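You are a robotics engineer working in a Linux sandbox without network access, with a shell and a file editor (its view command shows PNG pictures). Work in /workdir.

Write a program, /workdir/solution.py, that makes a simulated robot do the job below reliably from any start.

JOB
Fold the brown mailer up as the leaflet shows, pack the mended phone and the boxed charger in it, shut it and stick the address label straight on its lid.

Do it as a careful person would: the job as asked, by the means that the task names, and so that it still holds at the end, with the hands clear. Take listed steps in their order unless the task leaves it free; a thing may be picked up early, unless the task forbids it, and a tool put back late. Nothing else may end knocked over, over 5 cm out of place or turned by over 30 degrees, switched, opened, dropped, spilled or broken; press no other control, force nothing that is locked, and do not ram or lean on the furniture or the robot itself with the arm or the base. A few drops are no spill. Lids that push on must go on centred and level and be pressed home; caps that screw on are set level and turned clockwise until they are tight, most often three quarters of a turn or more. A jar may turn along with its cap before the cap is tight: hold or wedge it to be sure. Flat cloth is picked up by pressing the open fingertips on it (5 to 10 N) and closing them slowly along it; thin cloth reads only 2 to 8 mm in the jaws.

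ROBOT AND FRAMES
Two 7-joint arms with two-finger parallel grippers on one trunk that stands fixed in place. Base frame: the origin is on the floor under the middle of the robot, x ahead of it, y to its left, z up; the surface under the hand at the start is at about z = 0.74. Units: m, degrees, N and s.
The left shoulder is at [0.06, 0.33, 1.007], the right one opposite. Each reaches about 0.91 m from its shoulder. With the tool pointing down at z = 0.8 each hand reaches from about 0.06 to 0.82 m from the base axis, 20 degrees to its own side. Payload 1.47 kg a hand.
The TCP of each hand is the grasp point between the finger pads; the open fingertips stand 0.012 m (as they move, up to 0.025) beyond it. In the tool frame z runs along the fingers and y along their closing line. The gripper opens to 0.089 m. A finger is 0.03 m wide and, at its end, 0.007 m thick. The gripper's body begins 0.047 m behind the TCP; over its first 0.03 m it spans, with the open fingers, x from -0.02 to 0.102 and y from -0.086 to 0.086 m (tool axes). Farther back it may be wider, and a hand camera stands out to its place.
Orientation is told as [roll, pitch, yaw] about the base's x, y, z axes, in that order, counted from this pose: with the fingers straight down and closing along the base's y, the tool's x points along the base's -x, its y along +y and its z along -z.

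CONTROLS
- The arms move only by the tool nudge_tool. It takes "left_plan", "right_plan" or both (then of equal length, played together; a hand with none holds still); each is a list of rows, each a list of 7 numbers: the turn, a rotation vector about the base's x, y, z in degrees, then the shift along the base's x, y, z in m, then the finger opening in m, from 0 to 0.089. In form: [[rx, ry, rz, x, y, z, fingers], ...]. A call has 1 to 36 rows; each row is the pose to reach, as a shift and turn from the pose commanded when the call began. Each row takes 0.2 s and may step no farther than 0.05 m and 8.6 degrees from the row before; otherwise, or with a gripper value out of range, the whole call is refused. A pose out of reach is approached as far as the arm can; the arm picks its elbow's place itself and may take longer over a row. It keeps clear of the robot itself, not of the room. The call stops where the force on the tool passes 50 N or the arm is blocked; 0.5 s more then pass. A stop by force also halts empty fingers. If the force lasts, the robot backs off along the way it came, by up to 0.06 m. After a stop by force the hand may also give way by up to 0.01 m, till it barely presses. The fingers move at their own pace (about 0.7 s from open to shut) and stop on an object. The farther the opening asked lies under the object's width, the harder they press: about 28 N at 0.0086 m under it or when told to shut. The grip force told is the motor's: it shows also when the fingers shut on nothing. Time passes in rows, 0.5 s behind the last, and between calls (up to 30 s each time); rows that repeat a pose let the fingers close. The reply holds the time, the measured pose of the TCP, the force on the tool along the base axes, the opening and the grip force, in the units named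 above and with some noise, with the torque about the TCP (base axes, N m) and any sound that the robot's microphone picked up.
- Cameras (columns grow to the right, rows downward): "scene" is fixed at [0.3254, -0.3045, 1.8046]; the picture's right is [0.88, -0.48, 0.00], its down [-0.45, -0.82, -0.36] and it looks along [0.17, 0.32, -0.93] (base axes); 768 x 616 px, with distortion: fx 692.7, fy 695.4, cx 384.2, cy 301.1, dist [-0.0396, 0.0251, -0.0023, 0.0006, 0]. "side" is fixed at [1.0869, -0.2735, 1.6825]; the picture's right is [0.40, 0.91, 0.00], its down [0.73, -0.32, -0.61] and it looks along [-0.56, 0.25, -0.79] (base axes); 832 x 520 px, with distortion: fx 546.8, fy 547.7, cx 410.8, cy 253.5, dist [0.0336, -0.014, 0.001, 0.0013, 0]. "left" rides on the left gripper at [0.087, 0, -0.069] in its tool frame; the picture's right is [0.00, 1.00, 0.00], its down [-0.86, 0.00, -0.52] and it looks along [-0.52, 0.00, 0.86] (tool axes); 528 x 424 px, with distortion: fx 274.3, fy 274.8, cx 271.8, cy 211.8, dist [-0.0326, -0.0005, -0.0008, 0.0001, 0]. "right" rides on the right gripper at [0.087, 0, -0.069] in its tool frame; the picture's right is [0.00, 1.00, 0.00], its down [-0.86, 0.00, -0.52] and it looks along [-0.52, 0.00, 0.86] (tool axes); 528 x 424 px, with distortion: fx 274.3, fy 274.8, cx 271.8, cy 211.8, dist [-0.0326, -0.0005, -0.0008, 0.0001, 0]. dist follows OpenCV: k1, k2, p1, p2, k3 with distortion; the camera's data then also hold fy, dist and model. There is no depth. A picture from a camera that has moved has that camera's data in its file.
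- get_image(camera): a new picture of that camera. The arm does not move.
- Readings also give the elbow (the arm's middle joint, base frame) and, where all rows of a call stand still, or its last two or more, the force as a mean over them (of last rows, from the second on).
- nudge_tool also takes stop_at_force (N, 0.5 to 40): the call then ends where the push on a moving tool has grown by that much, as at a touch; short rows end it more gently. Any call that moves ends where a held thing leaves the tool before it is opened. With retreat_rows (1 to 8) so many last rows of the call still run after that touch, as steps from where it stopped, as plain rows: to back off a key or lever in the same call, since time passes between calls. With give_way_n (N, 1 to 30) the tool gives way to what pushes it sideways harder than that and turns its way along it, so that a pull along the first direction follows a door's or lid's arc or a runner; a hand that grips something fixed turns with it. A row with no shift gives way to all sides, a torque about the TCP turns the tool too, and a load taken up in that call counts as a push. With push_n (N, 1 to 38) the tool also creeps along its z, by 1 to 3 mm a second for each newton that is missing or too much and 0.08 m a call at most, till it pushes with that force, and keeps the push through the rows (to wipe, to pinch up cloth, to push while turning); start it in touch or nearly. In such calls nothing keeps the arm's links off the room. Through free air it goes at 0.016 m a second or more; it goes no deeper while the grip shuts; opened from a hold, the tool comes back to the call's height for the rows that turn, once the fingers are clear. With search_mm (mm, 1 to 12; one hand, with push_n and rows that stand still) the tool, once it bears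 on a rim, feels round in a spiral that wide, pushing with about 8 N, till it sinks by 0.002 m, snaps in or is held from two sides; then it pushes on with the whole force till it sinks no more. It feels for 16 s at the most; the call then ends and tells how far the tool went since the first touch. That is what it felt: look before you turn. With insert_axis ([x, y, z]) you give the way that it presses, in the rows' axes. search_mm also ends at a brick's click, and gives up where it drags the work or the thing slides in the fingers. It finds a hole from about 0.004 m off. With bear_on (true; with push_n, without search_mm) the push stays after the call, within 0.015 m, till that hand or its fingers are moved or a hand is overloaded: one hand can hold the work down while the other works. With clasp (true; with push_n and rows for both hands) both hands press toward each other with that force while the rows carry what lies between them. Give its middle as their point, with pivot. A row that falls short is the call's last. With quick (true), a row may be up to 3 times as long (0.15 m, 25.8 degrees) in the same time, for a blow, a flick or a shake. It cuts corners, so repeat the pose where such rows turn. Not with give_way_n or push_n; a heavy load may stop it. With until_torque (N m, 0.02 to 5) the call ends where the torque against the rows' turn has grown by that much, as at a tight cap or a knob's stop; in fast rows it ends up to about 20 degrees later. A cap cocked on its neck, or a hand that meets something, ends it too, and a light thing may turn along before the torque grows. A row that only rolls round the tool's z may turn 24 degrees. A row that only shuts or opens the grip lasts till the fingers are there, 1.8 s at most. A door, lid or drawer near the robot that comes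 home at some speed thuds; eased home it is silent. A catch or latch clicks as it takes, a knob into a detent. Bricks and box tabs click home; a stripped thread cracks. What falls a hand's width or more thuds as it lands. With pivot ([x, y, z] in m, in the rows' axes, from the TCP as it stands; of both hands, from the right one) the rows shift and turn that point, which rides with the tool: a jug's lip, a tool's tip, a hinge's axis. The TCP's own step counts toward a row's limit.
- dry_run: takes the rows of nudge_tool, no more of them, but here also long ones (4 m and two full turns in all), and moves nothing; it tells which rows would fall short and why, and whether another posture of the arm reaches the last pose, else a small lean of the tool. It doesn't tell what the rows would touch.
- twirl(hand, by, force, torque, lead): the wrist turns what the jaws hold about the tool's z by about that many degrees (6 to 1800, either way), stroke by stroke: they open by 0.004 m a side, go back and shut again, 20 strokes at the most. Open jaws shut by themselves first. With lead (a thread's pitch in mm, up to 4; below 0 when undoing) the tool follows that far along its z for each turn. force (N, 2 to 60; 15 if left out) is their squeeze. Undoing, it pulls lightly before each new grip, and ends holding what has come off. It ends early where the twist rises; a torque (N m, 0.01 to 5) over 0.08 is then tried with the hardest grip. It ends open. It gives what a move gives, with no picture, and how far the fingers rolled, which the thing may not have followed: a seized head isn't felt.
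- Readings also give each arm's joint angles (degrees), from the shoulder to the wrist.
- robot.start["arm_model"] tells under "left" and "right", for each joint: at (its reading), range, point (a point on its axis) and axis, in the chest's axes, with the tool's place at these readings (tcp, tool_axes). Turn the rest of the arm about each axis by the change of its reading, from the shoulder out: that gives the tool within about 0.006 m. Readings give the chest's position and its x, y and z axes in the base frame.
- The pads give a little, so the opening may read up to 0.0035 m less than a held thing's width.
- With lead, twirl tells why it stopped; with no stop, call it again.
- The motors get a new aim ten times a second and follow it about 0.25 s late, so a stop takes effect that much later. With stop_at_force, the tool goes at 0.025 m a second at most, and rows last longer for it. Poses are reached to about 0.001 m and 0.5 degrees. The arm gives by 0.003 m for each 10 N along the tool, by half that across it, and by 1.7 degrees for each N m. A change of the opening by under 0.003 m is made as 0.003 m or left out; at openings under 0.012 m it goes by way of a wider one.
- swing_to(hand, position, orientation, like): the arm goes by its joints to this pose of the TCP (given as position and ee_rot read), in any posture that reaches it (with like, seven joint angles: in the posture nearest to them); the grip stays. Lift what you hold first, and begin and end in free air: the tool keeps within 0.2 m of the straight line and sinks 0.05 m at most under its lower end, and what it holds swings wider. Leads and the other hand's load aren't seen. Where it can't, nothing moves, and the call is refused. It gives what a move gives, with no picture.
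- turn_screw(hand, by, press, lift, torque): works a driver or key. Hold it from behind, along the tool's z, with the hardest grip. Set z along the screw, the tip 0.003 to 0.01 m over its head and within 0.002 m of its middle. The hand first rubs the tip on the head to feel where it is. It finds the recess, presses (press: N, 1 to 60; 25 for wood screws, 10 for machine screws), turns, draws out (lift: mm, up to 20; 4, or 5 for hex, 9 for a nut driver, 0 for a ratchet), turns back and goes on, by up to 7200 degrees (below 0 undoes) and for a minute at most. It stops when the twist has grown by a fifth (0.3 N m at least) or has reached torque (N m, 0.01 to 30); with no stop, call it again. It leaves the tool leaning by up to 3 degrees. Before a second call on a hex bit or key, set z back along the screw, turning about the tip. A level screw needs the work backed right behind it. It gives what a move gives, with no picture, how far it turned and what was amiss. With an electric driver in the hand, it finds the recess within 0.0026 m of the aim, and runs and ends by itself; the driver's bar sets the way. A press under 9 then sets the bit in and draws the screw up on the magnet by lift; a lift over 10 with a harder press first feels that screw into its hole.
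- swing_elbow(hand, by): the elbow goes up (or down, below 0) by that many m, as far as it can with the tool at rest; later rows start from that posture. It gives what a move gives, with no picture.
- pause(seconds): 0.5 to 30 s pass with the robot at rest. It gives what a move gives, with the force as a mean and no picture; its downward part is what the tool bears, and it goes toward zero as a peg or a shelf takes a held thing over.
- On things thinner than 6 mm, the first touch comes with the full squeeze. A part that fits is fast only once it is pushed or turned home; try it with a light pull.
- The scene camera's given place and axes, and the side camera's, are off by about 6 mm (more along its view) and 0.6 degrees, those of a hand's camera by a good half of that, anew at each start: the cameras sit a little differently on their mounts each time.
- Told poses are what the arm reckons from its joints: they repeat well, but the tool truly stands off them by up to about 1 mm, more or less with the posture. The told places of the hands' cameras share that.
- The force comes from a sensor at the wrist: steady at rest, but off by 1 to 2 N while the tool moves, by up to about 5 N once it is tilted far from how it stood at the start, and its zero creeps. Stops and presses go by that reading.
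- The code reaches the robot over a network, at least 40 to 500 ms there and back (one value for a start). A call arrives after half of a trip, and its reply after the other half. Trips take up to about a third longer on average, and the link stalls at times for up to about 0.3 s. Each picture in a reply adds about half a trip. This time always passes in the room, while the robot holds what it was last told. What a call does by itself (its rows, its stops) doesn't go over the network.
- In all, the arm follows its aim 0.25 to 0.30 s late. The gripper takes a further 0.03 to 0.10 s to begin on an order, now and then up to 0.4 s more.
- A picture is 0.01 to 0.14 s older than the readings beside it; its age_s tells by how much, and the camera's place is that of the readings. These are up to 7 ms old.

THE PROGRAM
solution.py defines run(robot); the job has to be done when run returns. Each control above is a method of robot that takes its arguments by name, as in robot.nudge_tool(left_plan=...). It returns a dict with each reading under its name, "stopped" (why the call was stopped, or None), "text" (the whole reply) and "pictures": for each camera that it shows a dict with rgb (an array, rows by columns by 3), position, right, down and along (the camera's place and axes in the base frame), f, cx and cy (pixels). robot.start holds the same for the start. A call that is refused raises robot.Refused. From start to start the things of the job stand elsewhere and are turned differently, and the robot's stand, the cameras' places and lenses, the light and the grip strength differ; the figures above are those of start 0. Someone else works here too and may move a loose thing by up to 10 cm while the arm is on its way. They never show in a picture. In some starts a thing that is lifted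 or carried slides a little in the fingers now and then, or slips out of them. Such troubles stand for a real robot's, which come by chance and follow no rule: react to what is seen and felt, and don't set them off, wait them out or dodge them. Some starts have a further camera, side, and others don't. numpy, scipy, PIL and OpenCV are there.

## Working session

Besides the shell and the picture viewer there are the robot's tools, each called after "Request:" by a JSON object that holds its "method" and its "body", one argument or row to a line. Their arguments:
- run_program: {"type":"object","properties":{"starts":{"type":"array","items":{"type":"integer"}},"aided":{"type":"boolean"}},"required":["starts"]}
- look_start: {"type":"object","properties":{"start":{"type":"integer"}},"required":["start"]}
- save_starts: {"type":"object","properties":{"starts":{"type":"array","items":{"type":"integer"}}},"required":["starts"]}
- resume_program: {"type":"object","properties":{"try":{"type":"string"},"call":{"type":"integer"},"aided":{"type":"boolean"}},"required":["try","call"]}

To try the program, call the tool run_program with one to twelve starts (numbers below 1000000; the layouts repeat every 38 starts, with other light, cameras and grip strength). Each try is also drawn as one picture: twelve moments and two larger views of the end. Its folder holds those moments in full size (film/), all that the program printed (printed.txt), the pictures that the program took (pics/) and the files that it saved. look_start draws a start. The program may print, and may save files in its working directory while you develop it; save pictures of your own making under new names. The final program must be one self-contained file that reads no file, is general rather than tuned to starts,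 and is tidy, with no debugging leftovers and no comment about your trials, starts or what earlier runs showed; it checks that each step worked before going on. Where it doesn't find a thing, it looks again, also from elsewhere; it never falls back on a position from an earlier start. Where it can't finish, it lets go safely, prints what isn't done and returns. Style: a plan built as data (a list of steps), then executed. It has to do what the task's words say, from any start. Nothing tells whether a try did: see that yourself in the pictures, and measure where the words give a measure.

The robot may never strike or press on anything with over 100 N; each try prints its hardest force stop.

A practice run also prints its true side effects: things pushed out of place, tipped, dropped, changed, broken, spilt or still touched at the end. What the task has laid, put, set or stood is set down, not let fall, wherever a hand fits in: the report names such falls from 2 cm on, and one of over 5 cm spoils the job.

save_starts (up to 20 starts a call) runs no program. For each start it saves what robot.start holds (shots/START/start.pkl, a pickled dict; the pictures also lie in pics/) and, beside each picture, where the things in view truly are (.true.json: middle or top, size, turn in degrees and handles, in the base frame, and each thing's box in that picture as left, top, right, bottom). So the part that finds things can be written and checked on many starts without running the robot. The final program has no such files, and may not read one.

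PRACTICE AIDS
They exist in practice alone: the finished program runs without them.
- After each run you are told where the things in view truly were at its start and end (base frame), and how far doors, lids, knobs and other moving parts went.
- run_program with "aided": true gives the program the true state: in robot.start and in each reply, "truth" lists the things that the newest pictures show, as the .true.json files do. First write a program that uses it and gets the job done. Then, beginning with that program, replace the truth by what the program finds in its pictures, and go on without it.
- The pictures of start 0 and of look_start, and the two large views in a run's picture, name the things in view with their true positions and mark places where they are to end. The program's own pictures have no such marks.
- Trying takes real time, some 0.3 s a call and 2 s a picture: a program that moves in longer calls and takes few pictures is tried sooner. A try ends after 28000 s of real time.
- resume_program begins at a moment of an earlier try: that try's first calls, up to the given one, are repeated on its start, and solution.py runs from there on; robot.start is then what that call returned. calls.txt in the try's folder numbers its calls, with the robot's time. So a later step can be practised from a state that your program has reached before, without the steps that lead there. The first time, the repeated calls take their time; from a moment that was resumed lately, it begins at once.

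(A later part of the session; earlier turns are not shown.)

```bash
cd /workdir; sed -n 1,420p src/c_steps.py
```

```text
# ---------------------------------------------------------------- the state of the work

class Job:
    """What is known of the work, and which hand holds the mailer how."""

    def __init__(self, robot):
        self.robot, self.arms = robot, Arms(robot)
        self.sight = Sight(robot, self.arms)
        self.holding = None

    @property
    def box(self):
        return self.sight.box

    def see(self, folds=None):
        """Look at the mailer; folds are the angles that its creases are expected to have taken."""
        self.sight.track(folds or {})
        return self.box

    def hold(self, grip=None, hand=None):
        """Have the mailer held with this grip of this hand alone, or not at all."""
        if self.holding == (grip, hand):
            return
        if self.holding:
            old_grip, old_hand = self.holding
            self.holding = None
            old_grip.release(self, old_hand)
        if grip:
            grip.take(self, hand)
            self.holding = grip, hand

    def clear(self):
        """Let go of everything, and draw both hands back along their fingers and then up."""
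        arms, self.holding = self.arms, None
        for hand in SIDE:
            arms.sync(hand)
            pose = gripped(arms.pose[hand], min(89, arms.opening(hand) + 14))
            if pose[2] < TABLE + 190:
                back = shifted(pose, -60 * attitude(pose)[:, 2])
                arms.go(hand, pose, dwell=2)
                arms.settle(hand, back, at_height(back, max(190, back[2] - TABLE)), step=15)


def beside(box, hand, yaw, opening=0):
    """A pose to wait in: beside the mailer, and not too near the shoulder."""
    return box.pose(hand, (max(-10, 385 - box.x), 200, 200), yaw, opening=opening)


def wait(job, hand, yaw, opening=0, box=None):
    """Rise and go to wait beside the mailer, or beside the place that it is to go to."""
    arms = job.arms
    if arms.pose[hand][2] < TABLE + 110:
        arms.go(hand, at_height(arms.pose[hand], 150))
    arms.travel(hand, beside(box or job.box, hand, yaw, opening))


def sided(hand, part):
    return f'{SIDE[hand]} {part}'


# ---------------------------------------------------------------- room on the table
# A zone is (points of its outline in the mailer's axes, the height from which it is taken up).

def zone(u0, u1, v0, v1, z):
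    return outline_points([(u0, v0), (u1, v0), (u1, v1), (u0, v1)], 12), z


FLAT_BLANK = [(outline_points(BLANK_OUTLINE, 12), 0)]
SIDE_WORK = {RIGHT: [zone(-52, 52, -224, 224, 0), zone(-60, 140, -140, 140, 30), zone(-100, 137, -330, -93, 24)],
             LEFT: [zone(-52, 52, -125, 224, 0), zone(-60, 140, -140, 140, 30), zone(-100, 137, 93, 330, 24)]}
BOX_WORK = [zone(-70, 60, -100, 100, 0), zone(-70, 170, -120, 120, 40), zone(20, 125, 93, 190, 36)]


def crowding(job, frame, zones, wanted=12):
    """By how much the zones lack the wanted room from the other things when the mailer lies at this frame."""
    lack = 0
    for points, height in zones:
        points = frame.place(np.c_[points, np.zeros(len(points))])
        for place, half, top in job.sight.obstacles():
            if top > height:
                beyond = np.abs(place.local(points)[:, :2]) - half
                gaps = np.linalg.norm(np.maximum(beyond, 0), axis=1) + np.minimum(beyond.max(axis=1), 0)
                lack += max(0, wanted - gaps.min()) * (1 if height == 0 or top > 40 else 0.03)
    return lack


def roomy_place(job, zones, xs, y_range, liked):
    """The square-on place for the mailer nearest to the liked one that leaves room for the zones."""
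    places = [Frame(x, y, 0) for x in xs for y in np.arange(y_range[0], y_range[1] + 1, 5)]
    return min(places, key=lambda p: crowding(job, p, zones) + 0.02 * np.hypot(p.x - liked[0], p.y - liked[1]))


def roomy_way(job, start, goal):
    """Frames from the start to the goal, by a detour where the flat blank would brush something."""
    def way(forward, sideways, turned):
        via = Frame(start.x + forward * (goal.x - start.x), (start.y + goal.y) / 2 + sideways,
                    start.yaw + turned * (goal.yaw - start.yaw))
        return [a.toward(b, t) for a, b in ((start, via), (via, goal)) for t in (0.25, 0.5, 0.75, 1)]

    def cost(frames):
        length = sum(a.distance(b) for a, b in zip([start] + frames, frames))
        return sum(crowding(job, frame, FLAT_BLANK, 6) for frame in frames) + 0.1 * length

    return min(itertools.starmap(way, itertools.product((0.5, 0, 1), (0, -25, 25, -50, 50), (0.5, 0.15, 0.85))), key=cost)


def side_place(job, hand):
    """Where the tray lies, overhanging the table's edge, while this hand works on its side."""
    edge = job.sight.edge
    easy = np.interp(edge, (280, 480), (-40, 50))
    liked = np.clip(job.box.y, -easy, easy) if easy > 0 else hand * easy
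    return roomy_place(job, SIDE_WORK[hand], [edge + 26], sorted((hand * (easy + 35), -hand * 210)), (edge, liked))


# ---------------------------------------------------------------- ways to hold the mailer

Grip = namedtuple('Grip', 'take release')


def over_base(box, hand, u, v, z):
    return box.pose(hand, (u, v, z), np.interp(hand * box.y, (80, 200), (5, 20)), opening=44)


def take_base(job, hand):
    """Press the open fingers on the floor of the tray."""
    wait(job, hand, 30)
    box = job.see()
    u, v = (16, 50) if hand == RIGHT else (0, 36)
    job.arms.go(hand, over_base(box, hand, -5, 150, 170), over_base(box, hand, -12, v, 120), over_base(box, hand, -8, v, 75))
    job.arms.press(hand, over_base(box, hand, u, v, 3), 20)
    job.see()


def release_base(job, hand):
    box = job.box
    job.arms.lift(hand)
    job.arms.go(hand, over_base(box, hand, -10, 40, 75), over_base(box, hand, -15, 50, 120), over_base(box, hand, -5, 150, 170),
                beside(box, hand, 30))


def take_ears(job, hand):
    """Press down on both ears of one side and draw them together, which stands the long walls upright."""
    arms = job.arms
    wait(job, hand, 270)
    box = job.see()

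    def at(u, v, z, opening):
        return box.pose(hand, (u, v, z), 270, opening=opening)

    arms.settle(hand, at(-25, 100, 150, 58), at(-10, 97, 85, 58), at(0, 96, 70, 58))
    arms.go(hand, at(-3, 97, 52, 58), step=5, dwell=1)
    arms.go(hand, at(-3, 97, 46, 46), at(-4, 96, 41, 34), step=2, dwell=2)
    arms.go(hand, at(-4, 95, 36, 22), at(-5, 92, 33, 16), at(-5, 92, 33, 16), at(-5, 82, 30, 16), step=2, dwell=2)
    arms.sync(hand)
    arms.bear(hand, 26)
    job.see({'front wall': 90, 'back wall': 86, sided(hand, 'front ear'): 92, sided(hand, 'back ear'): 90})


def release_ears(job, hand):
    box, arms = job.box, job.arms
    arms.sync(hand)
    arms.go(hand, raised(arms.pose[hand], 30), box.pose(hand, (-10, 90, 100), 270, opening=16),
            box.pose(hand, (-25, 110, 160), 270), beside(box, hand, 270), step=25)


def take_side_wall(job, hand):
    """Pinch a finished double wall from above."""
    arms = job.arms
    wait(job, hand, 180, 40)
    box = job.see()
    arms.go(hand, *[box.pose(hand, at, 180, opening=40) for at in ((-10, 170, 170), (0, 90, 130), (0, 90, 38))], dwell=1)
    arms.go(hand, box.pose(hand, (0, 90, 38)), dwell=3)
    arms.go(hand, box.pose(hand, (0, 90, 32)), step=3, dwell=1)
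    if not 6 < arms.opening(hand) < 14:
        raise Trouble('the side wall is not between the fingers')
    job.see()


def release_side_wall(job, hand):
    arms, box = job.arms, job.box
    arms.go(hand, raised(arms.pose[hand], 5))
    arms.go(hand, opened(arms.pose[hand], 36), dwell=2)
    arms.go(hand, box.pose(hand, (-4, 90, 130), opening=36), box.pose(hand, (-10, 170, 170), opening=36),
            beside(box, hand, 200, 36))


def take_front_wall(job, hand, yaw=270):
    """Pinch the front wall from above."""
    arms = job.arms
    wait(job, hand, yaw, 34)
    box, wall = job.see(), job.sight.folds['front wall']
    lean = min(0, wall + 7 - 90)

    def at(height, opening):
        return box.pose(hand, (-52 - 48 * cosd(wall) + (height - 48) * sind(lean), 55, height), yaw, (lean, 0), opening)

    arms.go(hand, box.pose(hand, (-40, 160, 160), yaw, opening=34), at(100, 34), at(37, 34), dwell=1)
    arms.go(hand, at(37, 0), dwell=3)
    if box.x > job.sight.edge + 60:
        arms.go(hand, at(33, 0), step=3, dwell=1)
    if not 1.2 < arms.opening(hand) < 6:
        raise Trouble('the front wall is not between the fingers')
    job.see()


def release_front_wall(job, hand, yaw=270):
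    arms = job.arms
    pose = at_height(arms.pose[hand], 37)
    arms.go(hand, pose)
    arms.go(hand, opened(pose, 26), dwell=2)
    arms.go(hand, opened(shifted(pose, -60 * attitude(pose)[:, 2]), 26), job.box.pose(hand, (-40, 160, 160), yaw, opening=26),
            beside(job.box, hand, yaw, 26))


BASE = Grip(take_base, release_base)
EARS = Grip(take_ears, release_ears)
SIDE_WALL = Grip(take_side_wall, release_side_wall)
FRONT_WALL = Grip(take_front_wall, release_front_wall)


# ---------------------------------------------------------------- moving the mailer

def drag_blank(job):
    """Drag the blank with two fingertips until its front wall overhangs the table's edge."""
    arms, edge = job.arms, job.sight.edge
    liked = min(side_place(job, RIGHT).y, np.interp(edge, (380, 480), (-20, -110)))
    goal = roomy_place(job, FLAT_BLANK, [edge + 78], (-170, np.interp(edge, (280, 380), (-10, 40))), (edge, liked))
    job.hold()
    for hand in SIDE:
        arms.travel(hand, ROOM.pose(hand, (job.box.x - 10, 160 + hand * job.box.y, 190), 270))
    hover = None
    for _ in range(9):
        start = job.see()
        if abs(start.x - goal.x) < 4 and abs(start.y - goal.y) < 14 and abs(start.yaw) < 2.5:
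            return
        touch = {hand: Frame(start.x, start.y, start.yaw / 2).pose(hand, (-5, 100, 6), 270) for hand in SIDE}
        if hover is None or hover.distance(start) > 15:
            hover = start
            arms.move({h: [at_height(arms.pose[h], 110), at_height(touch[h], 110), at_height(touch[h], 45)] for h in SIDE}, dwell=1)
            continue
        arms.move({h: [raised(touch[h], 20), touch[h]] for h in SIDE}, dwell=1)
        arms.move({h: [touch[h]] for h in SIDE}, dwell=4, push_n=5)
        beyond = 1.05 + min(0.6, 2 / start.distance(goal))
        way = [start.toward(frame, beyond) for frame in roomy_way(job, start, goal)]
        arms.move({h: [start.carrying(arms.pose[h], frame) for frame in way] for h in SIDE}, step=14, turn=6, dwell=1, push_n=5)
        arms.move({h: [raised(arms.pose[h], 42)] for h in SIDE}, dwell=1)
        for hand in SIDE:
            arms.sync(hand)
        hover = job.sight.box = goal
    raise Trouble('the blank does not follow the fingers')


def carry(job, goal):
    """Slide the mailer to the goal by its front wall."""
    arms = job.arms
    job.hold()
    wait(job, RIGHT, 100, box=Frame(goal.x, min(goal.y, job.box.y), 0))
    take_front_wall(job, LEFT, 90)
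    start, pose = job.box, at_height(arms.pose[LEFT], 38)
    way = start, Frame(start.x + np.clip(goal.x - start.x, -60, 15), goal.y, 0), goal
    arms.go(LEFT, *[start.carrying(pose, frame) for frame in way], step=12, turn=2, dwell=1, loaded=True)
    job.sight.box = goal
    release_front_wall(job, LEFT, 90)
    if job.see().distance(goal) > 12:
        raise Trouble('the mailer is not where it was slid to')


def ready_side(job, hand):
    """Have the tray lie right for the work on one side, held by the other hand."""
    box, goal = job.box, side_place(job, hand)
    overhang = Frame(*box.place((0, hand * 146, 0))[:2], 0).x - job.sight.edge
    if not 17 < overhang < 35 or abs(box.y - goal.y) > 20 or abs(box.yaw) > 5:
        carry(job, goal)
    job.hold(BASE, -hand)


def carry_box(job):
    """Set the box back from the edge, to where there is room to finish it."""
    xs = np.arange(max(job.sight.edge + 65, 450), 561, 10)
    carry(job, roomy_place(job, BOX_WORK, xs, (-130, 60), (500, -25)))


# ---------------------------------------------------------------- folding

def scoop(box, hand, u, v, z, yaw=175, outward=0):
    """Shut fingers that slope up toward the robot, to get under card that overhangs the table's edge."""
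    return box.pose(hand, (u, v, z), yaw, (-45, outward), point=(15, 0, 0))


def crease_back_wall(job):
    """Hold the back wall down and lift the floor; with the floor laid down again the back wall stays aslant."""
    arms = job.arms
    drag_blank(job)
    box = job.box
    arms.move({h: [at_height(arms.pose[h], max(70, arms.pose[h][2] - TABLE)), box.pose(h, (20, 135, 130) if h == LEFT else (50, 190, 150))] for h in SIDE})
    arms.swing(LEFT, scoop(box, LEFT, -70, 42, 110))
    hold = resting(box.pose(RIGHT, (92, 50, 3), 180, (10, 0), 50), 3)
    arms.move({RIGHT: [raised(hold, 100), raised(hold, 20)],
               LEFT: [scoop(box, LEFT, -110, 42, 60), scoop(box, LEFT, -125, 42, 30)]})
    arms.press(RIGHT, hold, 20)
    box = job.see()

    def under(points):
        return [scoop(box, LEFT, u, 42, z) for u, z in points]

    arms.settle(LEFT, *under([(-125, -17)]))
    arms.go(LEFT, *under([(-99, -17)]), dwell=1)
    arms.go(LEFT, *under(arc((51.5, 1.5), 148, range(0, 96, 5), -1, 1.5)), step=15, dwell=1)
    arms.go(LEFT, *under(arc((51.5, 1.5), 148, range(90, 29, -6), -1, 1.5) + [(-125, 70)]), step=20)
    arms.lift(RIGHT, 30)
    down = [(92, 150)] + arc((51.5, 1.5), 85, range(60, 4, -5), -1, -8)
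    arms.move({RIGHT: [box.pose(RIGHT, (u, 50, z)) for u, z in down], LEFT: [arms.pose[LEFT], *under([(-125, 30)])]},
              step=20, dwell=1)
    arms.lift(RIGHT, 40)
    arms.move({RIGHT: [at_height(arms.pose[RIGHT], 150), box.pose(RIGHT, (40, 170, 190))],
               LEFT: [at_height(arms.pose[LEFT], 110), *under([(-70, 115)])]})


def stand_back_wall(job):
    """Bend the back wall far over the floor, so that it springs back to upright."""
    arms, box = job.arms, job.box
    arms.swing(RIGHT, box.pose(RIGHT, (150, 104, 200), 270))
    arms.swing(LEFT, box.pose(LEFT, (-50, 20, 130), -85, (-55, 0)))
    hold = resting(box.pose(LEFT, (-30, -20, 3), -85, (-55, 0)), 3)
    arms.go(LEFT, raised(hold, 40))
    arms.press(LEFT, hold, 22)
    box = job.see()

    def at(u, v, z):
        return box.pose(RIGHT, (u, v, z), 270)

    def on_wing(angle):
        return at(65.5 + 151 * cosd(angle), 104, 151 * sind(angle) - np.interp(angle, (50, 90), (32, 17)))

    def on_back(angle, radius=134, v=104):
        return at(59.5 + radius * cosd(angle), v, radius * sind(angle) + 2)

    arms.settle(RIGHT, at(194, 104, 140), at(200, 104, 55))
    arms.go(RIGHT, *map(on_wing, range(37, 90, 4)), *map(on_back, range(93, 130, 4)),
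            on_back(128, 100, 60), on_back(130, 54, 25), step=15, dwell=1)
    arms.go(RIGHT, at(25, 25, 43), at(15, 25, 30), step=12, dwell=1)
    arms.go(RIGHT, at(10, 25, 30), step=1, dwell=6, push_n=28)
    arms.go(RIGHT, at(18, 25, 38), at(35, 25, 50), at(70, 25, 55), at(150, 25, 55), at(150, 104, 130), step=20)
    arms.go(RIGHT, at(140, 200, 200), at(0, 210, 200))
    arms.lift(LEFT)
    arms.go(LEFT, box.pose(LEFT, (-70, 20, 130), -85, (-55, 0)))


def stand_front_wall(job):
    """Scoop the front wall up at the table's edge and bend it over the floor."""
    arms = job.arms
    if not 66 < job.box.x - job.sight.edge < 89 and job.sight.folds['front wall'] < 20:
        drag_blank(job)
    arms.travel(LEFT, scoop(job.box, LEFT, -75, 42, 115))
    arms.go(LEFT, scoop(job.box, LEFT, -125, 42, 40))
    job.hold(BASE, RIGHT)
    box = job.box

    def under(points):
        return [scoop(box, LEFT, u, 42, z) for u, z in points]

    arms.settle(LEFT, *under([(-125, 40), (-125, -17)]))
    arms.go(LEFT, *under([(-97, -17), (-97, 10)] + arc((-51.5, 1.5), 50, range(25, 134, 6), -1, 2)), step=12, dwell=1)
    arms.go(LEFT, shifted(arms.pose[LEFT], (6, 0, -5)), step=1, dwell=4, push_n=24, insert_axis=[0, 0, -1])
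    arms.go(LEFT, *under(arc((-51.5, 1.5), 50, range(125, 64, -15), -1, 2) + [(-110, 70), (-95, 100)]),
            scoop(box, LEFT, -75, 100, 125))
    job.hold()


def fold_ear(job, hand, end):
    """Push one ear (end: -1 front, 1 back) far into the tray from the side, so that it springs back to square."""
    arms = job.arms
    ready_side(job, hand)
    box, dodge = job.box, 20 if end > 0 else 0

    def at(inward, v, z=31, away=0):
        away -= np.interp(box.x, (310, 370), (12, 0)) if end < 0 else 0
        return box.pose(hand, (end * (51.5 - inward), v, z), 100 + away, (-away, 55 - abs(away) / 6), point=(15, 0, 0))

    if arms.pose[hand][2] > TABLE + 100:
        arms.travel(hand, at(40 if end < 0 else 63, 190, 160))
    arms.go(hand, at(-30, 150, 70 if end < 0 else 80), at(-30, 150, 50), at(-32, 127), dwell=1)
    arms.go(hand, at(-8, 127), at(10, 124), at(24, 110, 34), at(34, 91, 38, dodge / 4), at(35, 73, 37, dodge * 0.6),
            at(27, 62, 34, dodge), at(15, 56, 31, dodge), step=10, dwell=2)
    arms.go(hand, at(27, 62, 34, dodge), at(35, 74, 35, dodge * 0.6), at(38, 84, 80, dodge * 0.6), at(38, 150, 80), step=20)


def raise_side(job, hand):
    """Scoop one side's flap up at the table's edge, so that it stays aslant."""
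    arms = job.arms
    ready_side(job, hand)
    box = job.box

    def at(u, v, z):
        return scoop(box, hand, u, v, z, 170, -14)

    def lifting(angles):
        return [at(-36, v, z - 14) for v, z in arc((93.3, 1.5), 53, angles, 1, 6)]

    if arms.pose[hand][2] < TABLE + 100:
        arms.go(hand, box.pose(hand, (-11.5, 190, 160), 100, (0, 55), point=(15, 0, 0)))
    arms.travel(hand, at(-30, 150, 135))
    arms.settle(hand, at(-60, 146, 80), at(-66, 146, 30), at(-66, 146, -17))
    arms.go(hand, at(-38, 146, -17), *lifting(range(5, 81, 5)), step=10, dwell=1)
    arms.go(hand, *lifting((70, 55, 40, 25)), at(-75, 146, 20), at(-75, 140, 80), at(-60, 140, 150), step=25)


def roll_side(job, hand, grip):
    """Raise one outer wall, roll the inner wall over the ears and press its tab into the slot."""
    arms = job.arms
    job.hold(grip, -hand)
    box = job.box

    def pushing(v, z, lean, opening):
        """The inner fingertip is at (v, z)."""
        return box.pose(hand, (6, v, z), 180, (0, lean), opening, (0, -opening / 2, 0))

    def straddling(angle, radius, outer):
        """One finger lies on the outer wall at this height, the other is at this angle and radius from its top."""
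        inner, outer = np.array([93.3 - radius * sind(angle), 62.5 + radius * cosd(angle)]), np.array([95, outer])
```

```bash
cd /workdir; sed -n 420,768p src/c_steps.py
```

```text
        inner, outer = np.array([93.3 - radius * sind(angle), 62.5 + radius * cosd(angle)]), np.array([95, outer])
        gap = inner - outer
        return box.pose(hand, (6, *(inner + outer) / 2), 180, (0, np.degrees(np.arctan2(gap[1], -gap[0]))), np.hypot(*gap))

    def on_outer_wall(lean, height, opening):
        at = (6, 93.3 + height * sind(lean) + 1.5 * cosd(lean), 1.5 + height * cosd(lean) - 1.5 * sind(lean))
        return box.pose(hand, at, 180, (0, lean), opening, (0, -opening / 2, 0))

    def inside(z, v, lean=0, opening=89, yaw=200, u=12):
        return box.pose(hand, (u, v, z), yaw, (0, lean), opening, (15, opening / 2, 0))

    def entering(v, z, lean, opening):
        return box.pose(hand, (6, v + opening / 2 * cosd(lean), z - opening / 2 * sind(lean)), 180, (0, lean), opening)

    arms.travel(hand, entering(215, 150, 40, 0))
    arms.go(hand, entering(235, 100, 40, 0), entering(228, 32, 40, 0))
    arms.go(hand, *itertools.starmap(entering, ((208, 35, 40, 0), (196, 56, 42, 0), (174, 82, 48, 10), (152, 99, 54, 25),
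                                                (128, 106, 60, 45), (104, 96, 60, 45), (78, 86, 60, 45))), step=12, dwell=1)
    arms.go(hand, *itertools.starmap(straddling, ((60, 30, 45), (90, 30, 45), (105, 30, 41), (120, 30, 39), (135, 31, 38),
                                                  (146, 30, 38))), step=6, turn=6, dwell=1)
    job.note('first push')
    # Squeezing the free end toward the outer wall moves the bend from the top crease into the inner one.
    arms.go(hand, on_outer_wall(2, 42, 45), on_outer_wall(8, 50, 80), on_outer_wall(20, 55, 80), step=10)
    arms.go(hand, on_outer_wall(20, 55, 68), gripped(on_outer_wall(20, 55, 63), 52), step=3, dwell=3)
    job.note('squeezed')
    arms.go(hand, gripped(on_outer_wall(20, 48, 63), 57), gripped(on_outer_wall(20, 30, 62), 56),
            gripped(on_outer_wall(20, 16, 58), 52), step=6, dwell=1)
    job.note('dragged')
    arms.go(hand, on_outer_wall(20, 24, 60), on_outer_wall(20, 26, 80), step=5, dwell=1)
    arms.go(hand, on_outer_wall(20, 52, 82), straddling(68, 75, 50), straddling(45, 66, 48), straddling(45, 45, 46), step=12, dwell=1)
    arms.go(hand, straddling(75, 44, 45), straddling(100, 41, 43), step=8, dwell=1)
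    arms.go(hand, straddling(120, 37, 40), straddling(135, 33, 38), straddling(146, 30, 38), step=6, turn=6, dwell=1)
    job.note('second push')
    # The inner finger leads the tab over the slot while the open hand's knuckle presses on the ridge.
    arms.go(hand, inside(37, 77, 0, 30, 180, 22), inside(37, 77, 0, 55, 185, 20), inside(34, 77), inside(22, 78, -3),
            inside(18, 87, -7), inside(15, 94, -8), step=7, turn=4, dwell=2)
    clicks = arms.clicks
    for depth in (-2, -8, -13, -17):
        arms.go(hand, inside(depth, 95, -8), step=3, dwell=1)
        job.note('lock')
        if arms.clicks > clicks or arms.force(hand)[2] > 41:
            break
    arms.go(hand, inside(4, 88, -4), inside(20, 78), step=6)
    arms.settle(hand, inside(40, 76), inside(90, 76), inside(160, 120), beside(box, hand, 200, 89), step=25)


def fold_wing(job, hand):
    """Sweep one wing of the lid forward and pinch it flat on the lid; it springs back to square."""
    arms = job.arms
    job.hold()
    wait(job, hand, 270, 30)
    job.hold(FRONT_WALL, -hand)
    box, lid = job.box, 55

    def at(u, v, z, opening=0, point=(0, 0, 0)):
        return box.pose(hand, (u, v, z), 270, (0, 52), opening, point)

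    def sweeping(angle, radius=36, behind=9):
        u = lid - radius * sind(angle) + 2 * cosd(angle) + 6.5 * (angle < 90)
        opening = max(lid + behind - u, 0)
        return at(u, 82 + radius * cosd(angle) + 2 * sind(angle), 124, opening, (-15, -opening / 2, 0))

    arms.go(hand, at(20, 175, 175), at(lid + 20, 170, 150), at(lid + 20, 118, 124, point=(-15, 0, 0)), dwell=1)
    arms.go(hand, *map(sweeping, range(0, 121, 20)), step=10, dwell=1)
    arms.go(hand, sweeping(135, 34, 6), sweeping(150, 33, 4), at(lid - 1.5, 52, 124, point=(-15, 0, 0)), step=8, dwell=4)
    arms.go(hand, sweeping(150, 33, 5), sweeping(130, 34), sweeping(105, 40), sweeping(80, 45), at(25, 150, 160, 50), step=14)
    arms.go(hand, box.pose(hand, (0, 170, 200), 270, (0, 20), 40))


def on_lid(lid, radius, gap=0):
    """The (u, z) of a point of the lid at this angle (0: upright, 90: shut), or this far off its outer face."""
    return np.array([52 - radius * sind(lid) + gap * cosd(lid), 62.5 + radius * cosd(lid) + gap * sind(lid)])


def fold_tuck(job):
    """Pinch the tuck flap and bend it, while the lid is swung back out of the way of the packing."""
    arms = job.arms
    job.hold(FRONT_WALL, LEFT)
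    box = job.box

    def at(lid, tuck, opening=0):
        u, z = on_lid(lid, 100) + (1.2, 0) + 18 * np.array([-sind(lid + tuck), cosd(lid + tuck)])
        return box.pose(RIGHT, (u, 45, z), 270, (-lid - tuck, 0), opening)

    def between(start, end, count):
        return [at(*angles) for angles in np.linspace(start, end, count + 1)[1:]]

    arms.travel(RIGHT, box.pose(RIGHT, (20, 170, 250), 270, (0, 20), 40))
    arms.go(RIGHT, raised(at(-2, 0, 40), 60), at(-2, 0, 40), dwell=1)
    arms.go(RIGHT, at(-2, 0), dwell=4)
    if not 1.2 < arms.opening(RIGHT) < 6:
        raise Trouble('the tuck flap is not between the fingers')
    arms.go(RIGHT, *between((-2, 0), (-50, 50), 5), *between((-50, 50), (-95, 112), 5), step=12, dwell=1)
    arms.go(RIGHT, *between((-95, 112), (-50, 60), 4), step=15)
    arms.go(RIGHT, at(-50, 60, 30), dwell=2)
    arms.go(RIGHT, shifted(arms.pose[RIGHT], (-10, 0, 60)), box.pose(RIGHT, (20, 200, 220), 270, opening=30))


# ---------------------------------------------------------------- packing

def grasp_for(place):
    """The right hand's yaw for closing across a thing, and the lean along the thing that brings a far one in reach."""
    yaw = (place.yaw - 70) % 180 + 70
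    outward = np.array([place.x, place.y]) - RIGHT_SHOULDER
    lack = np.degrees(max(0, np.linalg.norm(outward) - 690) / 270)
    share = outward @ (cosd(yaw), sind(yaw)) / np.linalg.norm(outward)
    return yaw, -np.clip(lack * share / max(share ** 2, 0.1), -18, 18)


def set_down(arms, hand, lowest, opening):
    """Lower what the hand holds until it is borne, and open the fingers."""
    arms.go(hand, at_height(arms.pose[hand], lowest), step=4, loaded=True, stop_at_force=3)
    arms.go(hand, raised(arms.pose[hand], 1))
    arms.go(hand, gripped(arms.pose[hand], opening), dwell=2)


def pack(job, name, floor):
    """Take a thing from where it lies and lay it in the middle of the box, on what is this high."""
    arms, sight, size = job.arms, job.sight, THINGS[name].size
    job.hold()
    arms.go(LEFT, job.box.pose(LEFT, (-20, 230, 170), 270, opening=89))
    place, foot = sight.find(name)
    for _ in range(5):
        width = min(size[:2])
        yaw, lean = grasp_for(place)

        def above(z, opening):
            return np.array([place.x, place.y, TABLE + z, yaw, lean * cosd(yaw), lean * sind(yaw), opening])

        seen = place
        arms.go(RIGHT, at_height(arms.pose[RIGHT], max(120, arms.pose[RIGHT][2] - TABLE)), above(120, width + 26), above(55, width + 26), dwell=1)
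        place, foot = sight.find(name)
        if np.hypot(place.x - seen.x, place.y - seen.y) < 10:
            break
    yaw, lean = grasp_for(place)
    bite = 5 + 15 * sind(abs(lean))
    arms.go(RIGHT, above(45, width + 22), above(foot + bite, width + 22), step=15, dwell=1)
    arms.go(RIGHT, gripped(above(foot + bite, width), width - 12), dwell=3)
    if abs(arms.opening(RIGHT) - width) > 5:
        raise Trouble(f'the {name} is not between the fingers')
    box = job.box
    turn = 90 if yaw < 180 else 270

    def in_box(u, v, z, opening=width - 12):
        frame = Frame(*box.place((u, v, 0))[:2], box.yaw + turn)
        return gripped(frame.pose(LEFT, (0, 0, z + bite), 0, (lean, 0), width), opening)

    arms.go(RIGHT, at_height(arms.pose[RIGHT], 40 + bite), step=15, loaded=True)
    arms.go(RIGHT, in_box(-25, -190, 40), in_box(-25, -180, 90), in_box(-25, 0, 90), in_box(0, 0, 75), step=25, loaded=True, dwell=1)
    box = job.see()
    if abs(arms.opening(RIGHT) - width) > 5:
        raise Trouble(f'the {name} has slipped out')
    arms.go(RIGHT, in_box(0, 0, 75), in_box(0, 0, floor + 14), step=15, loaded=True)
    set_down(arms, RIGHT, floor + bite - 5, width + 8)
    arms.go(RIGHT, raised(arms.pose[RIGHT], 20), in_box(-10, 0, 115, width + 8), in_box(-25, -200, 150, width + 8), step=25)


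# ---------------------------------------------------------------- shutting

def shut_lid(job):
    """Fork lid and tuck flap, fold the flap under, lead it in behind the front wall and press the lid home."""
    arms = job.arms
    job.hold()
    arms.travel(RIGHT, job.box.pose(RIGHT, (-25, 200, 170), 270, opening=44))
    box = job.see()

    def fork(lid, tuck, lean=0, opening=None):
        """The front finger lies on the tuck flap, the rear one on the lid or at this opening from the front one."""
        flap = lid + tuck
        normal, across = np.array([cosd(flap), sind(flap)]), np.array([cosd(lean), -sind(lean)])
        clear = 1.5 + max(0, 6.5 * across @ normal, 12.5 * across @ normal - 9 * sind(flap + lean))
        front = on_lid(lid, 100) + 37 * np.array([-sind(flap), cosd(flap)]) + clear * normal
        if opening is None:
            outer = np.array([cosd(lid), sind(lid)])
            opening = (on_lid(lid, 0, 1.5) - front) @ outer / (across @ outer)
        u, z = front + across * opening / 2
        return box.pose(RIGHT, (u, -25, z), 270, (lean, np.interp(lid, (-40, -3), (25, 0))), opening)

    def leading(front, lid, radius=56):
        rear = on_lid(lid, radius, 1.5)
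        gap, (u, z) = rear - front, (rear + front) / 2
        return box.pose(RIGHT, (u, -25, z), 270, (-np.degrees(np.arctan2(gap[1], gap[0])), 0), np.hypot(*gap))

    def backstop(u, v, z):
        return box.pose(LEFT, (u, v, z), 180, (0, 50), point=(-15, 0, 0))

    start = fork(-49, 56, 0, 44)
    arms.move({RIGHT: [box.pose(RIGHT, (110, 190, 200), 270, (0, 25), 44), box.pose(RIGHT, (175, 150, 170), 270, (0, 25), 44),
                       shifted(start, 15 * box.axes[:, 0]), start],
               LEFT: [box.pose(LEFT, (0, 200, 170), 200, (0, 20)), backstop(70, 180, 135)]})
    arms.go(RIGHT, *[fork(lid, tuck, 0, 44) for lid, tuck in ((-40, 57), (-30, 61), (-15, 70), (-5, 82), (-2, 100), (0, 118))],
            step=14, dwell=1)
    arms.go(RIGHT, fork(10, 118, 0, 44))
    arms.go(LEFT, backstop(70, 117, 85), backstop(64, 40, 28), backstop(54, 40, 28), dwell=1)
    arms.go(RIGHT, fork(12, 118, 0, 41), fork(15, 120), fork(22, 120), fork(30, 120), step=10, dwell=1)
    arms.go(RIGHT, fork(40, 120, -2), fork(46, 120, -7), fork(52, 119, -11), step=8, dwell=1)
    arms.go(RIGHT, fork(57, 118, -15), leading((-40, 74), 66), leading((-43, 70), 75), step=5, turn=4, dwell=1)
    arms.go(RIGHT, leading((-54, 69), 82), leading((-68, 66), 88, 60), step=5, turn=4, dwell=1)
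    pressed = raised(arms.pose[RIGHT], -12)
    arms.go(RIGHT, pressed, pressed, raised(pressed, 14), step=3)
    arms.move({RIGHT: [raised(pressed, 40), box.pose(RIGHT, (0, 170, 170), 270, opening=70)],
               LEFT: [backstop(66, 40, 28), backstop(70, 170, 135)]}, step=20, dwell=1)


# ---------------------------------------------------------------- labelling

def pinching(frame, swivel, pitch, u, z, opening=0):
    """The left hand at the near edge of a label in this frame, with the foremost corner of its lower pad at (u, z).

    The hand swivels in the plane of its pads, which leaves the label's bend as it is.
    """
    pose = frame.pose(LEFT, (0, 0, 0), 270, (pitch - 90, 0), opening)
    normal = attitude(pose)[:, 1] * np.sign(attitude(pose)[2, 1])
    axes = rot(normal, swivel) @ attitude(pose)
    bite = frame.place((u, 18 - 8 * np.sign(swivel) + 0.45 * max(swivel, 0), z)) + min(abs(swivel), 30) / 8 * attitude(pose)[:, 2]
    return pose_like(pose, bite + 15 * np.sign(swivel) * axes[:, 0] + normal * opening / 2, axes)


def label_grasp(job, label):
    """The plainest swivel and pitch that reach the label and the lid, and the arm's posture at both."""
    arms, wall = job.arms, max(420, label.y + 110)
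    for swivel, pitch in sorted(itertools.product((0, 10, -10, 20, -20, 30), (40, 50, 60)), key=lambda s: abs(s[0]) + 1.5 * s[1]):
        picks = arms.safe_postures(LEFT, [pinching(label, swivel, pitch, *at) for at in ((-45, 160), (-50, 62), (-14, 62))], wall)
        lays = picks and arms.safe_postures(LEFT, [pinching(job.box, swivel, 40, *at) for at in ((-10, 160), (-11, 69), (-60, 95))], wall)
        pairs = [(pick, lay) for pick in picks for lay in lays if arms.lowest(LEFT, pick, lay) > 125]
        if pairs:
            return swivel, pitch, *min(pairs, key=lambda pair: np.abs(pair[0] - pair[1]).max())
    raise Trouble('the label cannot be reached')


def stick_label(job):
    """Peel the label off its feeder, lay it on the middle of the lid and press it down all over."""
    arms = job.arms
    job.hold()
    arms.go(LEFT, job.box.pose(LEFT, (20, 200, 190), 180, opening=0))
    label, _ = job.sight.find('label')
    swivel, pitch, pick, lay = label_grasp(job, label)
    job.note(f'style {swivel} {pitch} {pick.round()} {lay.round()}')

    def on_label(*at):
        return pinching(label, swivel, pitch, *at)

    def on_box(*at):
        return pinching(job.box, swivel, 40, *at)

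    def pressing(u, v, z, lean=0):
        return job.box.pose(RIGHT, (u, v, z), 270, (lean, 0), point=(0, 6.5 * (lean > 0), 0))

    arms.go(RIGHT, pressing(60, 190, 170, 20))
    arms.swing(LEFT, on_label(-45, 160), pick)
    job.sight.find('label')
    arms.go(LEFT, on_label(-50, 62, 30), on_label(-14, 62, 30), step=15, dwell=1)
    arms.go(LEFT, on_label(-14, 72, 24), on_label(-14, 80, 14), step=4, dwell=1)
    arms.go(LEFT, on_label(-14, 80), dwell=4)
    arms.go(LEFT, on_label(-22, 92), on_label(-40, 118), step=5)
    arms.go(LEFT, on_label(-45, 160), step=15, dwell=1)
    job.sight.find('label')
    arms.swing(LEFT, on_box(-10, 160), lay)
    job.see()
    arms.go(LEFT, on_box(-4, 92), step=10, dwell=1)
    job.note('near')
    arms.go(LEFT, on_box(-4, 86), on_box(-8, 78), on_box(-11.5, 69), step=3, dwell=1)
    arms.go(RIGHT, pressing(30, 22, 105, 30), pressing(17, 22, 72, 30), dwell=1)
    arms.go(RIGHT, pressing(17, 22, 56, 30), step=3, dwell=1)
    job.note('pressed')
    arms.go(LEFT, on_box(-11.5, 69, 14), dwell=2)
    arms.go(LEFT, on_box(-30, 70, 14), step=4)
    arms.go(LEFT, on_box(-60, 95, 14), on_box(-40, 165, 14), step=15)
    job.note('withdrawn')
    arms.go(RIGHT, pressing(17, 22, 75, 30), step=10)
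    arms.go(RIGHT, pressing(60, 150, 130, 20), beside(job.box, RIGHT, 270))
    wait(job, LEFT, 180)
    job.see()
    arms.go(RIGHT, pressing(15, 30, 80))
    for u, v in itertools.product((15, 0, -15), (30, 0, -30)):
        arms.go(RIGHT, *[pressing(u, v, z) for z in (72, 65, 58, 58, 72)], step=7)
    arms.go(RIGHT, pressing(0, 0, 100), pressing(0, 170, 170), dwell=1)


# ---------------------------------------------------------------- the plan

def survey(job):
    """Look at the flat blank from several sides, which also trues up the cameras, and find the other things."""
    arms = job.arms
    for hand in SIDE:
        arms.swing(hand, ROOM.pose(hand, (430, 230, 230)))
    job.sight.survey(arms)


# folds: {crease: (the angle expected after the step, the least that counts as done)}
Step = namedtuple('Step', 'name action arguments folds tries', defaults=((), {}, 3))


def side_steps(hand):
    return [
        Step(f'fold the {SIDE[hand]} front ear in', fold_ear, (hand, -1), {sided(hand, 'front ear'): (85, 70)}),
        Step(f'fold the {SIDE[hand]} back ear in', fold_ear, (hand, 1), {sided(hand, 'back ear'): (78, 68)}),
        Step(f'raise the {SIDE[hand]} side', raise_side, (hand,), {sided(hand, 'outer wall'): (38, 25)}),
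    ]


def double_wall(hand):
    return {sided(hand, 'outer wall'): (90, 83), sided(hand, 'wall top'): (94, 80), sided(hand, 'inner wall'): (86, 75)}


PLAN = [
    Step('find the things', survey),
    Step('crease the back wall', crease_back_wall, (), {'back wall': (35, 24)}),
    Step('stand the back wall up', stand_back_wall, (), {'back wall': (76, 65)}),
    Step('stand the front wall up', stand_front_wall, (), {'front wall': (76, 62)}),
    *side_steps(RIGHT),
    *side_steps(LEFT),
    Step('roll the right wall down and lock it', roll_side, (RIGHT, EARS), double_wall(RIGHT)),
    Step('roll the left wall down and lock it', roll_side, (LEFT, SIDE_WALL), double_wall(LEFT)),
    Step('set the box back from the edge', carry_box),
    Step('fold the left wing', fold_wing, (LEFT,), {'left lid wing': (93, 84)}),
    Step('fold the right wing', fold_wing, (RIGHT,), {'right lid wing': (93, 84)}),
    Step('fold the tuck flap', fold_tuck, (), {'tuck flap': (56, 40), 'lid': (-49, -70)}),
    Step('pack the phone', pack, ('phone', 3)),
    Step('pack the charger', pack, ('charger', 19)),
    Step('shut the lid', shut_lid, (), {'lid': (91, 85), 'tuck flap': (88, 75)}),
    Step('stick the label on', stick_label),
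]


def attempt(job, step):
    """Do a step once and check it.  Returns what is amiss, or None."""
    try:
        step.action(job, *step.arguments)
        job.see({name: expected for name, (expected, _) in step.folds.items()})
    except (Trouble, job.robot.Refused) as trouble:
        job.clear()
        return str(trouble)
    short = [name for name, (_, least) in step.folds.items() if job.sight.folds[name] < least]
    return 'not folded far enough: ' + ', '.join(short) if short else None


def run(robot):
    job = Job(robot)
    for index, step in enumerate(PLAN):
        for _ in range(step.tries):
            amiss = attempt(job, step)
            print(f'{step.name}: {amiss or "done"}')
            if not amiss:
                break
        else:
            job.clear()
            print('Not done:', '; '.join(rest.name for rest in PLAN[index:]))
            return
```

```bash
cd /workdir; cat dev/lib.py; cat dev/edlib.py; cat dev/grid.py; cat dev/fk; cat dev/am.py | head -30; ls runs | tail -30
```

```text
import json,glob,pickle,numpy as np,cv2
def truth(s):
    T={}
    for f in glob.glob(f'/workdir/shots/{s}/pics/*.true.json'):
        for t in json.load(open(f))['things']: T[t['name']]=t
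    return T
def start(s): return pickle.load(open(f'/workdir/shots/{s}/start.pkl','rb'))
def loadpic(p):
    d=json.load(open(p.replace('.png','.json')))
    d={k:(np.array(v) if isinstance(v,list) else v) for k,v in d.items()}
    d['rgb']=cv2.imread(p)[:,:,::-1].copy(); return d
def project(pic,P):
    P=np.asarray(P,float); d=P-np.asarray(pic['position'])
    z=d@np.asarray(pic['along']); x=d@np.asarray(pic['right'])/z; y=d@np.asarray(pic['down'])/z
    k1,k2,p1,p2,k3=pic.get('dist',[0]*5); r2=x*x+y*y; g=1+k1*r2+k2*r2*r2+k3*r2**3
    xd=x*g+2*p1*x*y+p2*(r2+2*x*x); yd=y*g+p1*(r2+2*y*y)+2*p2*x*y
    return np.stack([pic['f']*xd+pic['cx'],pic.get('fy',pic['f'])*yd+pic['cy']],-1)
def ortho(pic,c,yaw,z,ur,vr,res):
    # image: up = +u (mailer x), left = +v
    u=np.arange(ur[1],ur[0],-res); v=np.arange(vr[1],vr[0],-res)
    U,V=np.meshgrid(u,v,indexing='ij'); cs,sn=np.cos(yaw),np.sin(yaw)
    P=np.stack([c[0]+U*cs-V*sn,c[1]+U*sn+V*cs,np.full_like(U,z)],-1)
    px=project(pic,P).astype(np.float32)
    return cv2.remap(pic['rgb'],px[...,0],px[...,1],cv2.INTER_CUBIC)
import re
s='';p=''
def load(path):
    global s,p
    p=path if path.startswith('/') else '/workdir/src/'+path; s=open(p).read()
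def save(): open(p,'w').write(s)
def between(a,b,new):
    global s
    i=s.index(a); j=s.index(b,i); s=s[:i]+new+s[j:]
def rep(a,b):
    global s
    assert s.count(a)>=1,a
    s=s.replace(a,b)
import sys,cv2,numpy as np
# grid.py ncols width files...
n=int(sys.argv[1]); w=int(sys.argv[2]); ims=[]
for f in sys.argv[3:]:
    im=cv2.imread(f); im=cv2.resize(im,(w,int(w*0.8)),interpolation=cv2.INTER_AREA); cv2.putText(im,f[-28:],(3,14),0,0.45,(0,255,255),1); ims.append(im)
ims+=[ims[0]*0]*(-len(ims)%n)
cv2.imwrite('/workdir/dev/m.png',np.vstack([np.hstack(ims[i:i+n]) for i in range(0,len(ims),n)]))
#!/bin/sh
cd /workdir; python3 dev/fake2.py $(seq 0 2 37) > /tmp/fa & python3 dev/fake2.py $(seq 1 2 37) > /tmp/fb; wait
cat /tmp/fa /tmp/fb | python3 -c "
import sys,re,collections
D=collections.OrderedDict()
for l in sys.stdin:
    m=re.match(r'(\S+ [A-Za-z][A-Za-z0-9 ]*?) (\d+:.*)',l)
    if m: D.setdefault(m[1],[]).append(m[2].strip())
    else: print(l.strip()[:250])
for k in sorted(D): print(k,' '.join(D[k])[:200])"
AM={'left': {'at': [40.02, -13.32, -13.68, 117.51, -3.23, 75.45, -152.52], 'point': [[0.06, 0.33, 0.0], [0.06, 0.33, 0.0], [0.0083, 0.3734, 0.2851], [0.0543, 0.351, 0.2969], [0.3676, 0.1928, 0.2858], [0.3676, 0.1928, 0.2858], [0.435, 0.1577, 0.1888]], 'axis': [[0.0, 0.0, -1.0], [0.6431, 0.7658, 0.0], [0.1764, -0.1481, -0.9731], [0.4486, 0.8921, -0.0545], [-0.8586, 0.447, 0.251], [0.4618, 0.887, 0.0], [-0.0001, 0.0001, 1.0]], 'tcp': [0.4351, 0.1577, 0.039], 'tool_axes': [[-1.0, 0.0004, -0.0001], [0.0004, 1.0, -0.0001], [0.0001, -0.0001, -1.0]]}, 'right': {'at': [-13.29, 8.3, -30.28, 95.51, 4.27, 77.35, 135.74], 'point': [[0.06, -0.33, 0.0], [0.06, -0.33, 0.0], [0.1012, -0.3397, 0.2899], [0.1387, -0.3758, 0.2834], [0.3943, -0.6166, 0.2838], [0.3943, -0.6166, 0.2838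], [0.4487, -0.6697, 0.1868]], 'axis': [[0.0, 0.0, 1.0], [0.2299, 0.9732, 0.0], [0.1405, -0.0332, 0.9895], [0.6841, 0.7258, -0.0728], [0.699, -0.6808, -0.2191], [0.6977, 0.7164, -0.0001], [-0.0001, -0.0001, -1.0]], 'tcp': [0.4487, -0.6697, 0.037], 'tool_axes': [[-1.0, -0.0002, 0.0001], [-0.0002, 1.0, -0.0001], [-0.0001, -0.0001, -1.0]]}}
def resume(robot,l,r):
    if "arm_model" not in robot.start: print("no model"); robot.start["arm_model"]=AM
    robot.start.setdefault("chest position",[0,0,1.007])
    a=Arms(robot); a.adopt(1,l); a.adopt(-1,r); state(a,"resumed"); return a
066_start5
067_start5
068_start5
069_start5
070_start5
071_start5
072_start5
073_start5
074_start5
075_start5
076_start5
077_start5
078_start5
079_start5
080_start5
081_start5
082_start0
082_start13
082_start17
082_start21
082_start34
082_start9
083_start0
083_start1
083_start12
083_start22
084_start49
084_start50
084_start54
084_start60
```

```bash
cd /workdir; for s in 49 54 60; do echo "--- $s"; grep -n -B3 -A1 "== roll the right" runs/084_start$s/log.txt | head -5 | cut -c1-260; done; head -5 runs/084_start54/calls.txt; wc -l runs/084_start*/calls.txt; tail -3 runs/084_start54/log.txt | cut -c1-200
```

```text
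--- 49
51- 36   320s track [] 407.8 -29.0 0.0 t0 F=68 B=68 lfe=85 rfe=86 lbe=80 rbe=77 ro=38  | l 11 158 68 F-0.3 -0.4 -0.3 o0.0 | r 16 -49 3 F-3.7 -2.5 20.9 o45.6
52-== raise the left side
53- 37   337s track [] 409.2 -28.9 0.0 t0 F=69 B=68 lfe=85 rfe=86 rbe=77 ro=38  | l -71 144 140 F-1.0 -0.1 -0.3 o0.0 | r 17 -49 3 F-1.9 -2.2 20.3 o45.6
54:== roll the right wall down and lock it
55-   note[release_base/lift/settle/go/move]: ['stopped in row 3 (right hand): the held thing left the tool; the commanded pose is now the measured one']
--- 54
48- 35   301s track [] 358.8 -24.2 0.0 t0 F=68 B=67 lfe=85 rfe=85 lbe=76 rbe=77 ro=38  | l 11 159 69 F1.4 -0.9 2.5 o0.0 | r 16 -49 3 F-3.1 -2.0 19.6 o45.8
49-== raise the left side
50- 36   318s track [] 360.2 -24.2 0.0 t0 F=70 B=67 lfe=85 rfe=85 rbe=77 ro=38  | l -71 144 140 F2.5 1.2 -1.2 o0.0 | r 18 -49 3 F-0.4 -2.0 19.7 o45.8
51:== roll the right wall down and lock it
52-   note[release_base/lift/settle/go/move]: ['stopped in row 3 (right hand): the held thing left the tool; the commanded pose is now the measured one']
--- 60
58-   note[raise_side/settle/go/move]: ["left hand out of reach, approached as far as the arm can: row 6 (row 6: the arm would meet the robot's body; short by 0.004 m and 0.0 degrees)"]
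59-   note[raise_side/settle/go/move]: ["left hand out of reach, approached as far as the arm can: row 1 (row 1: the arm would meet the robot's body; short by 0.004 m and 0.0 degrees)"]
60- 39   379s track [] 309.5 -39.2 0.0 t0 F=70 B=69 lid=-2 lfe=80 rfe=81 rbe=77 ro=38  | l -71 144 141 F0.1 0.5 0.2 o0.0 | r 17 -49 2 F-1.3 -2.7 20.2 o45.3
61:== roll the right wall down and lock it
62-   note[release_base/lift/settle/go/move]: ['stopped in row 3 (right hand): the held thing left the tool; the commanded pose is now the measured one']
1 4.1 s swing_to
2 7.9 s swing_to
3 8.0 s get_image
4 8.1 s get_image
5 8.2 s get_image
  369 runs/084_start49/calls.txt
  617 runs/084_start50/calls.txt
  338 runs/084_start54/calls.txt
  365 runs/084_start60/calls.txt
 1689 total
   note[roll_side/go/move]: ['stopped in row 14 (right hand): the force on the tool passed its limit at 52 N (the readings are from after the stop); the commanded pose is now the measured one']
   AMISS stopped in row 14 (right hand): the force on the tool passed its limit at 52 N (the readings are from after the stop); the commanded pose is now the measured one
real 1346.8927183151245
```

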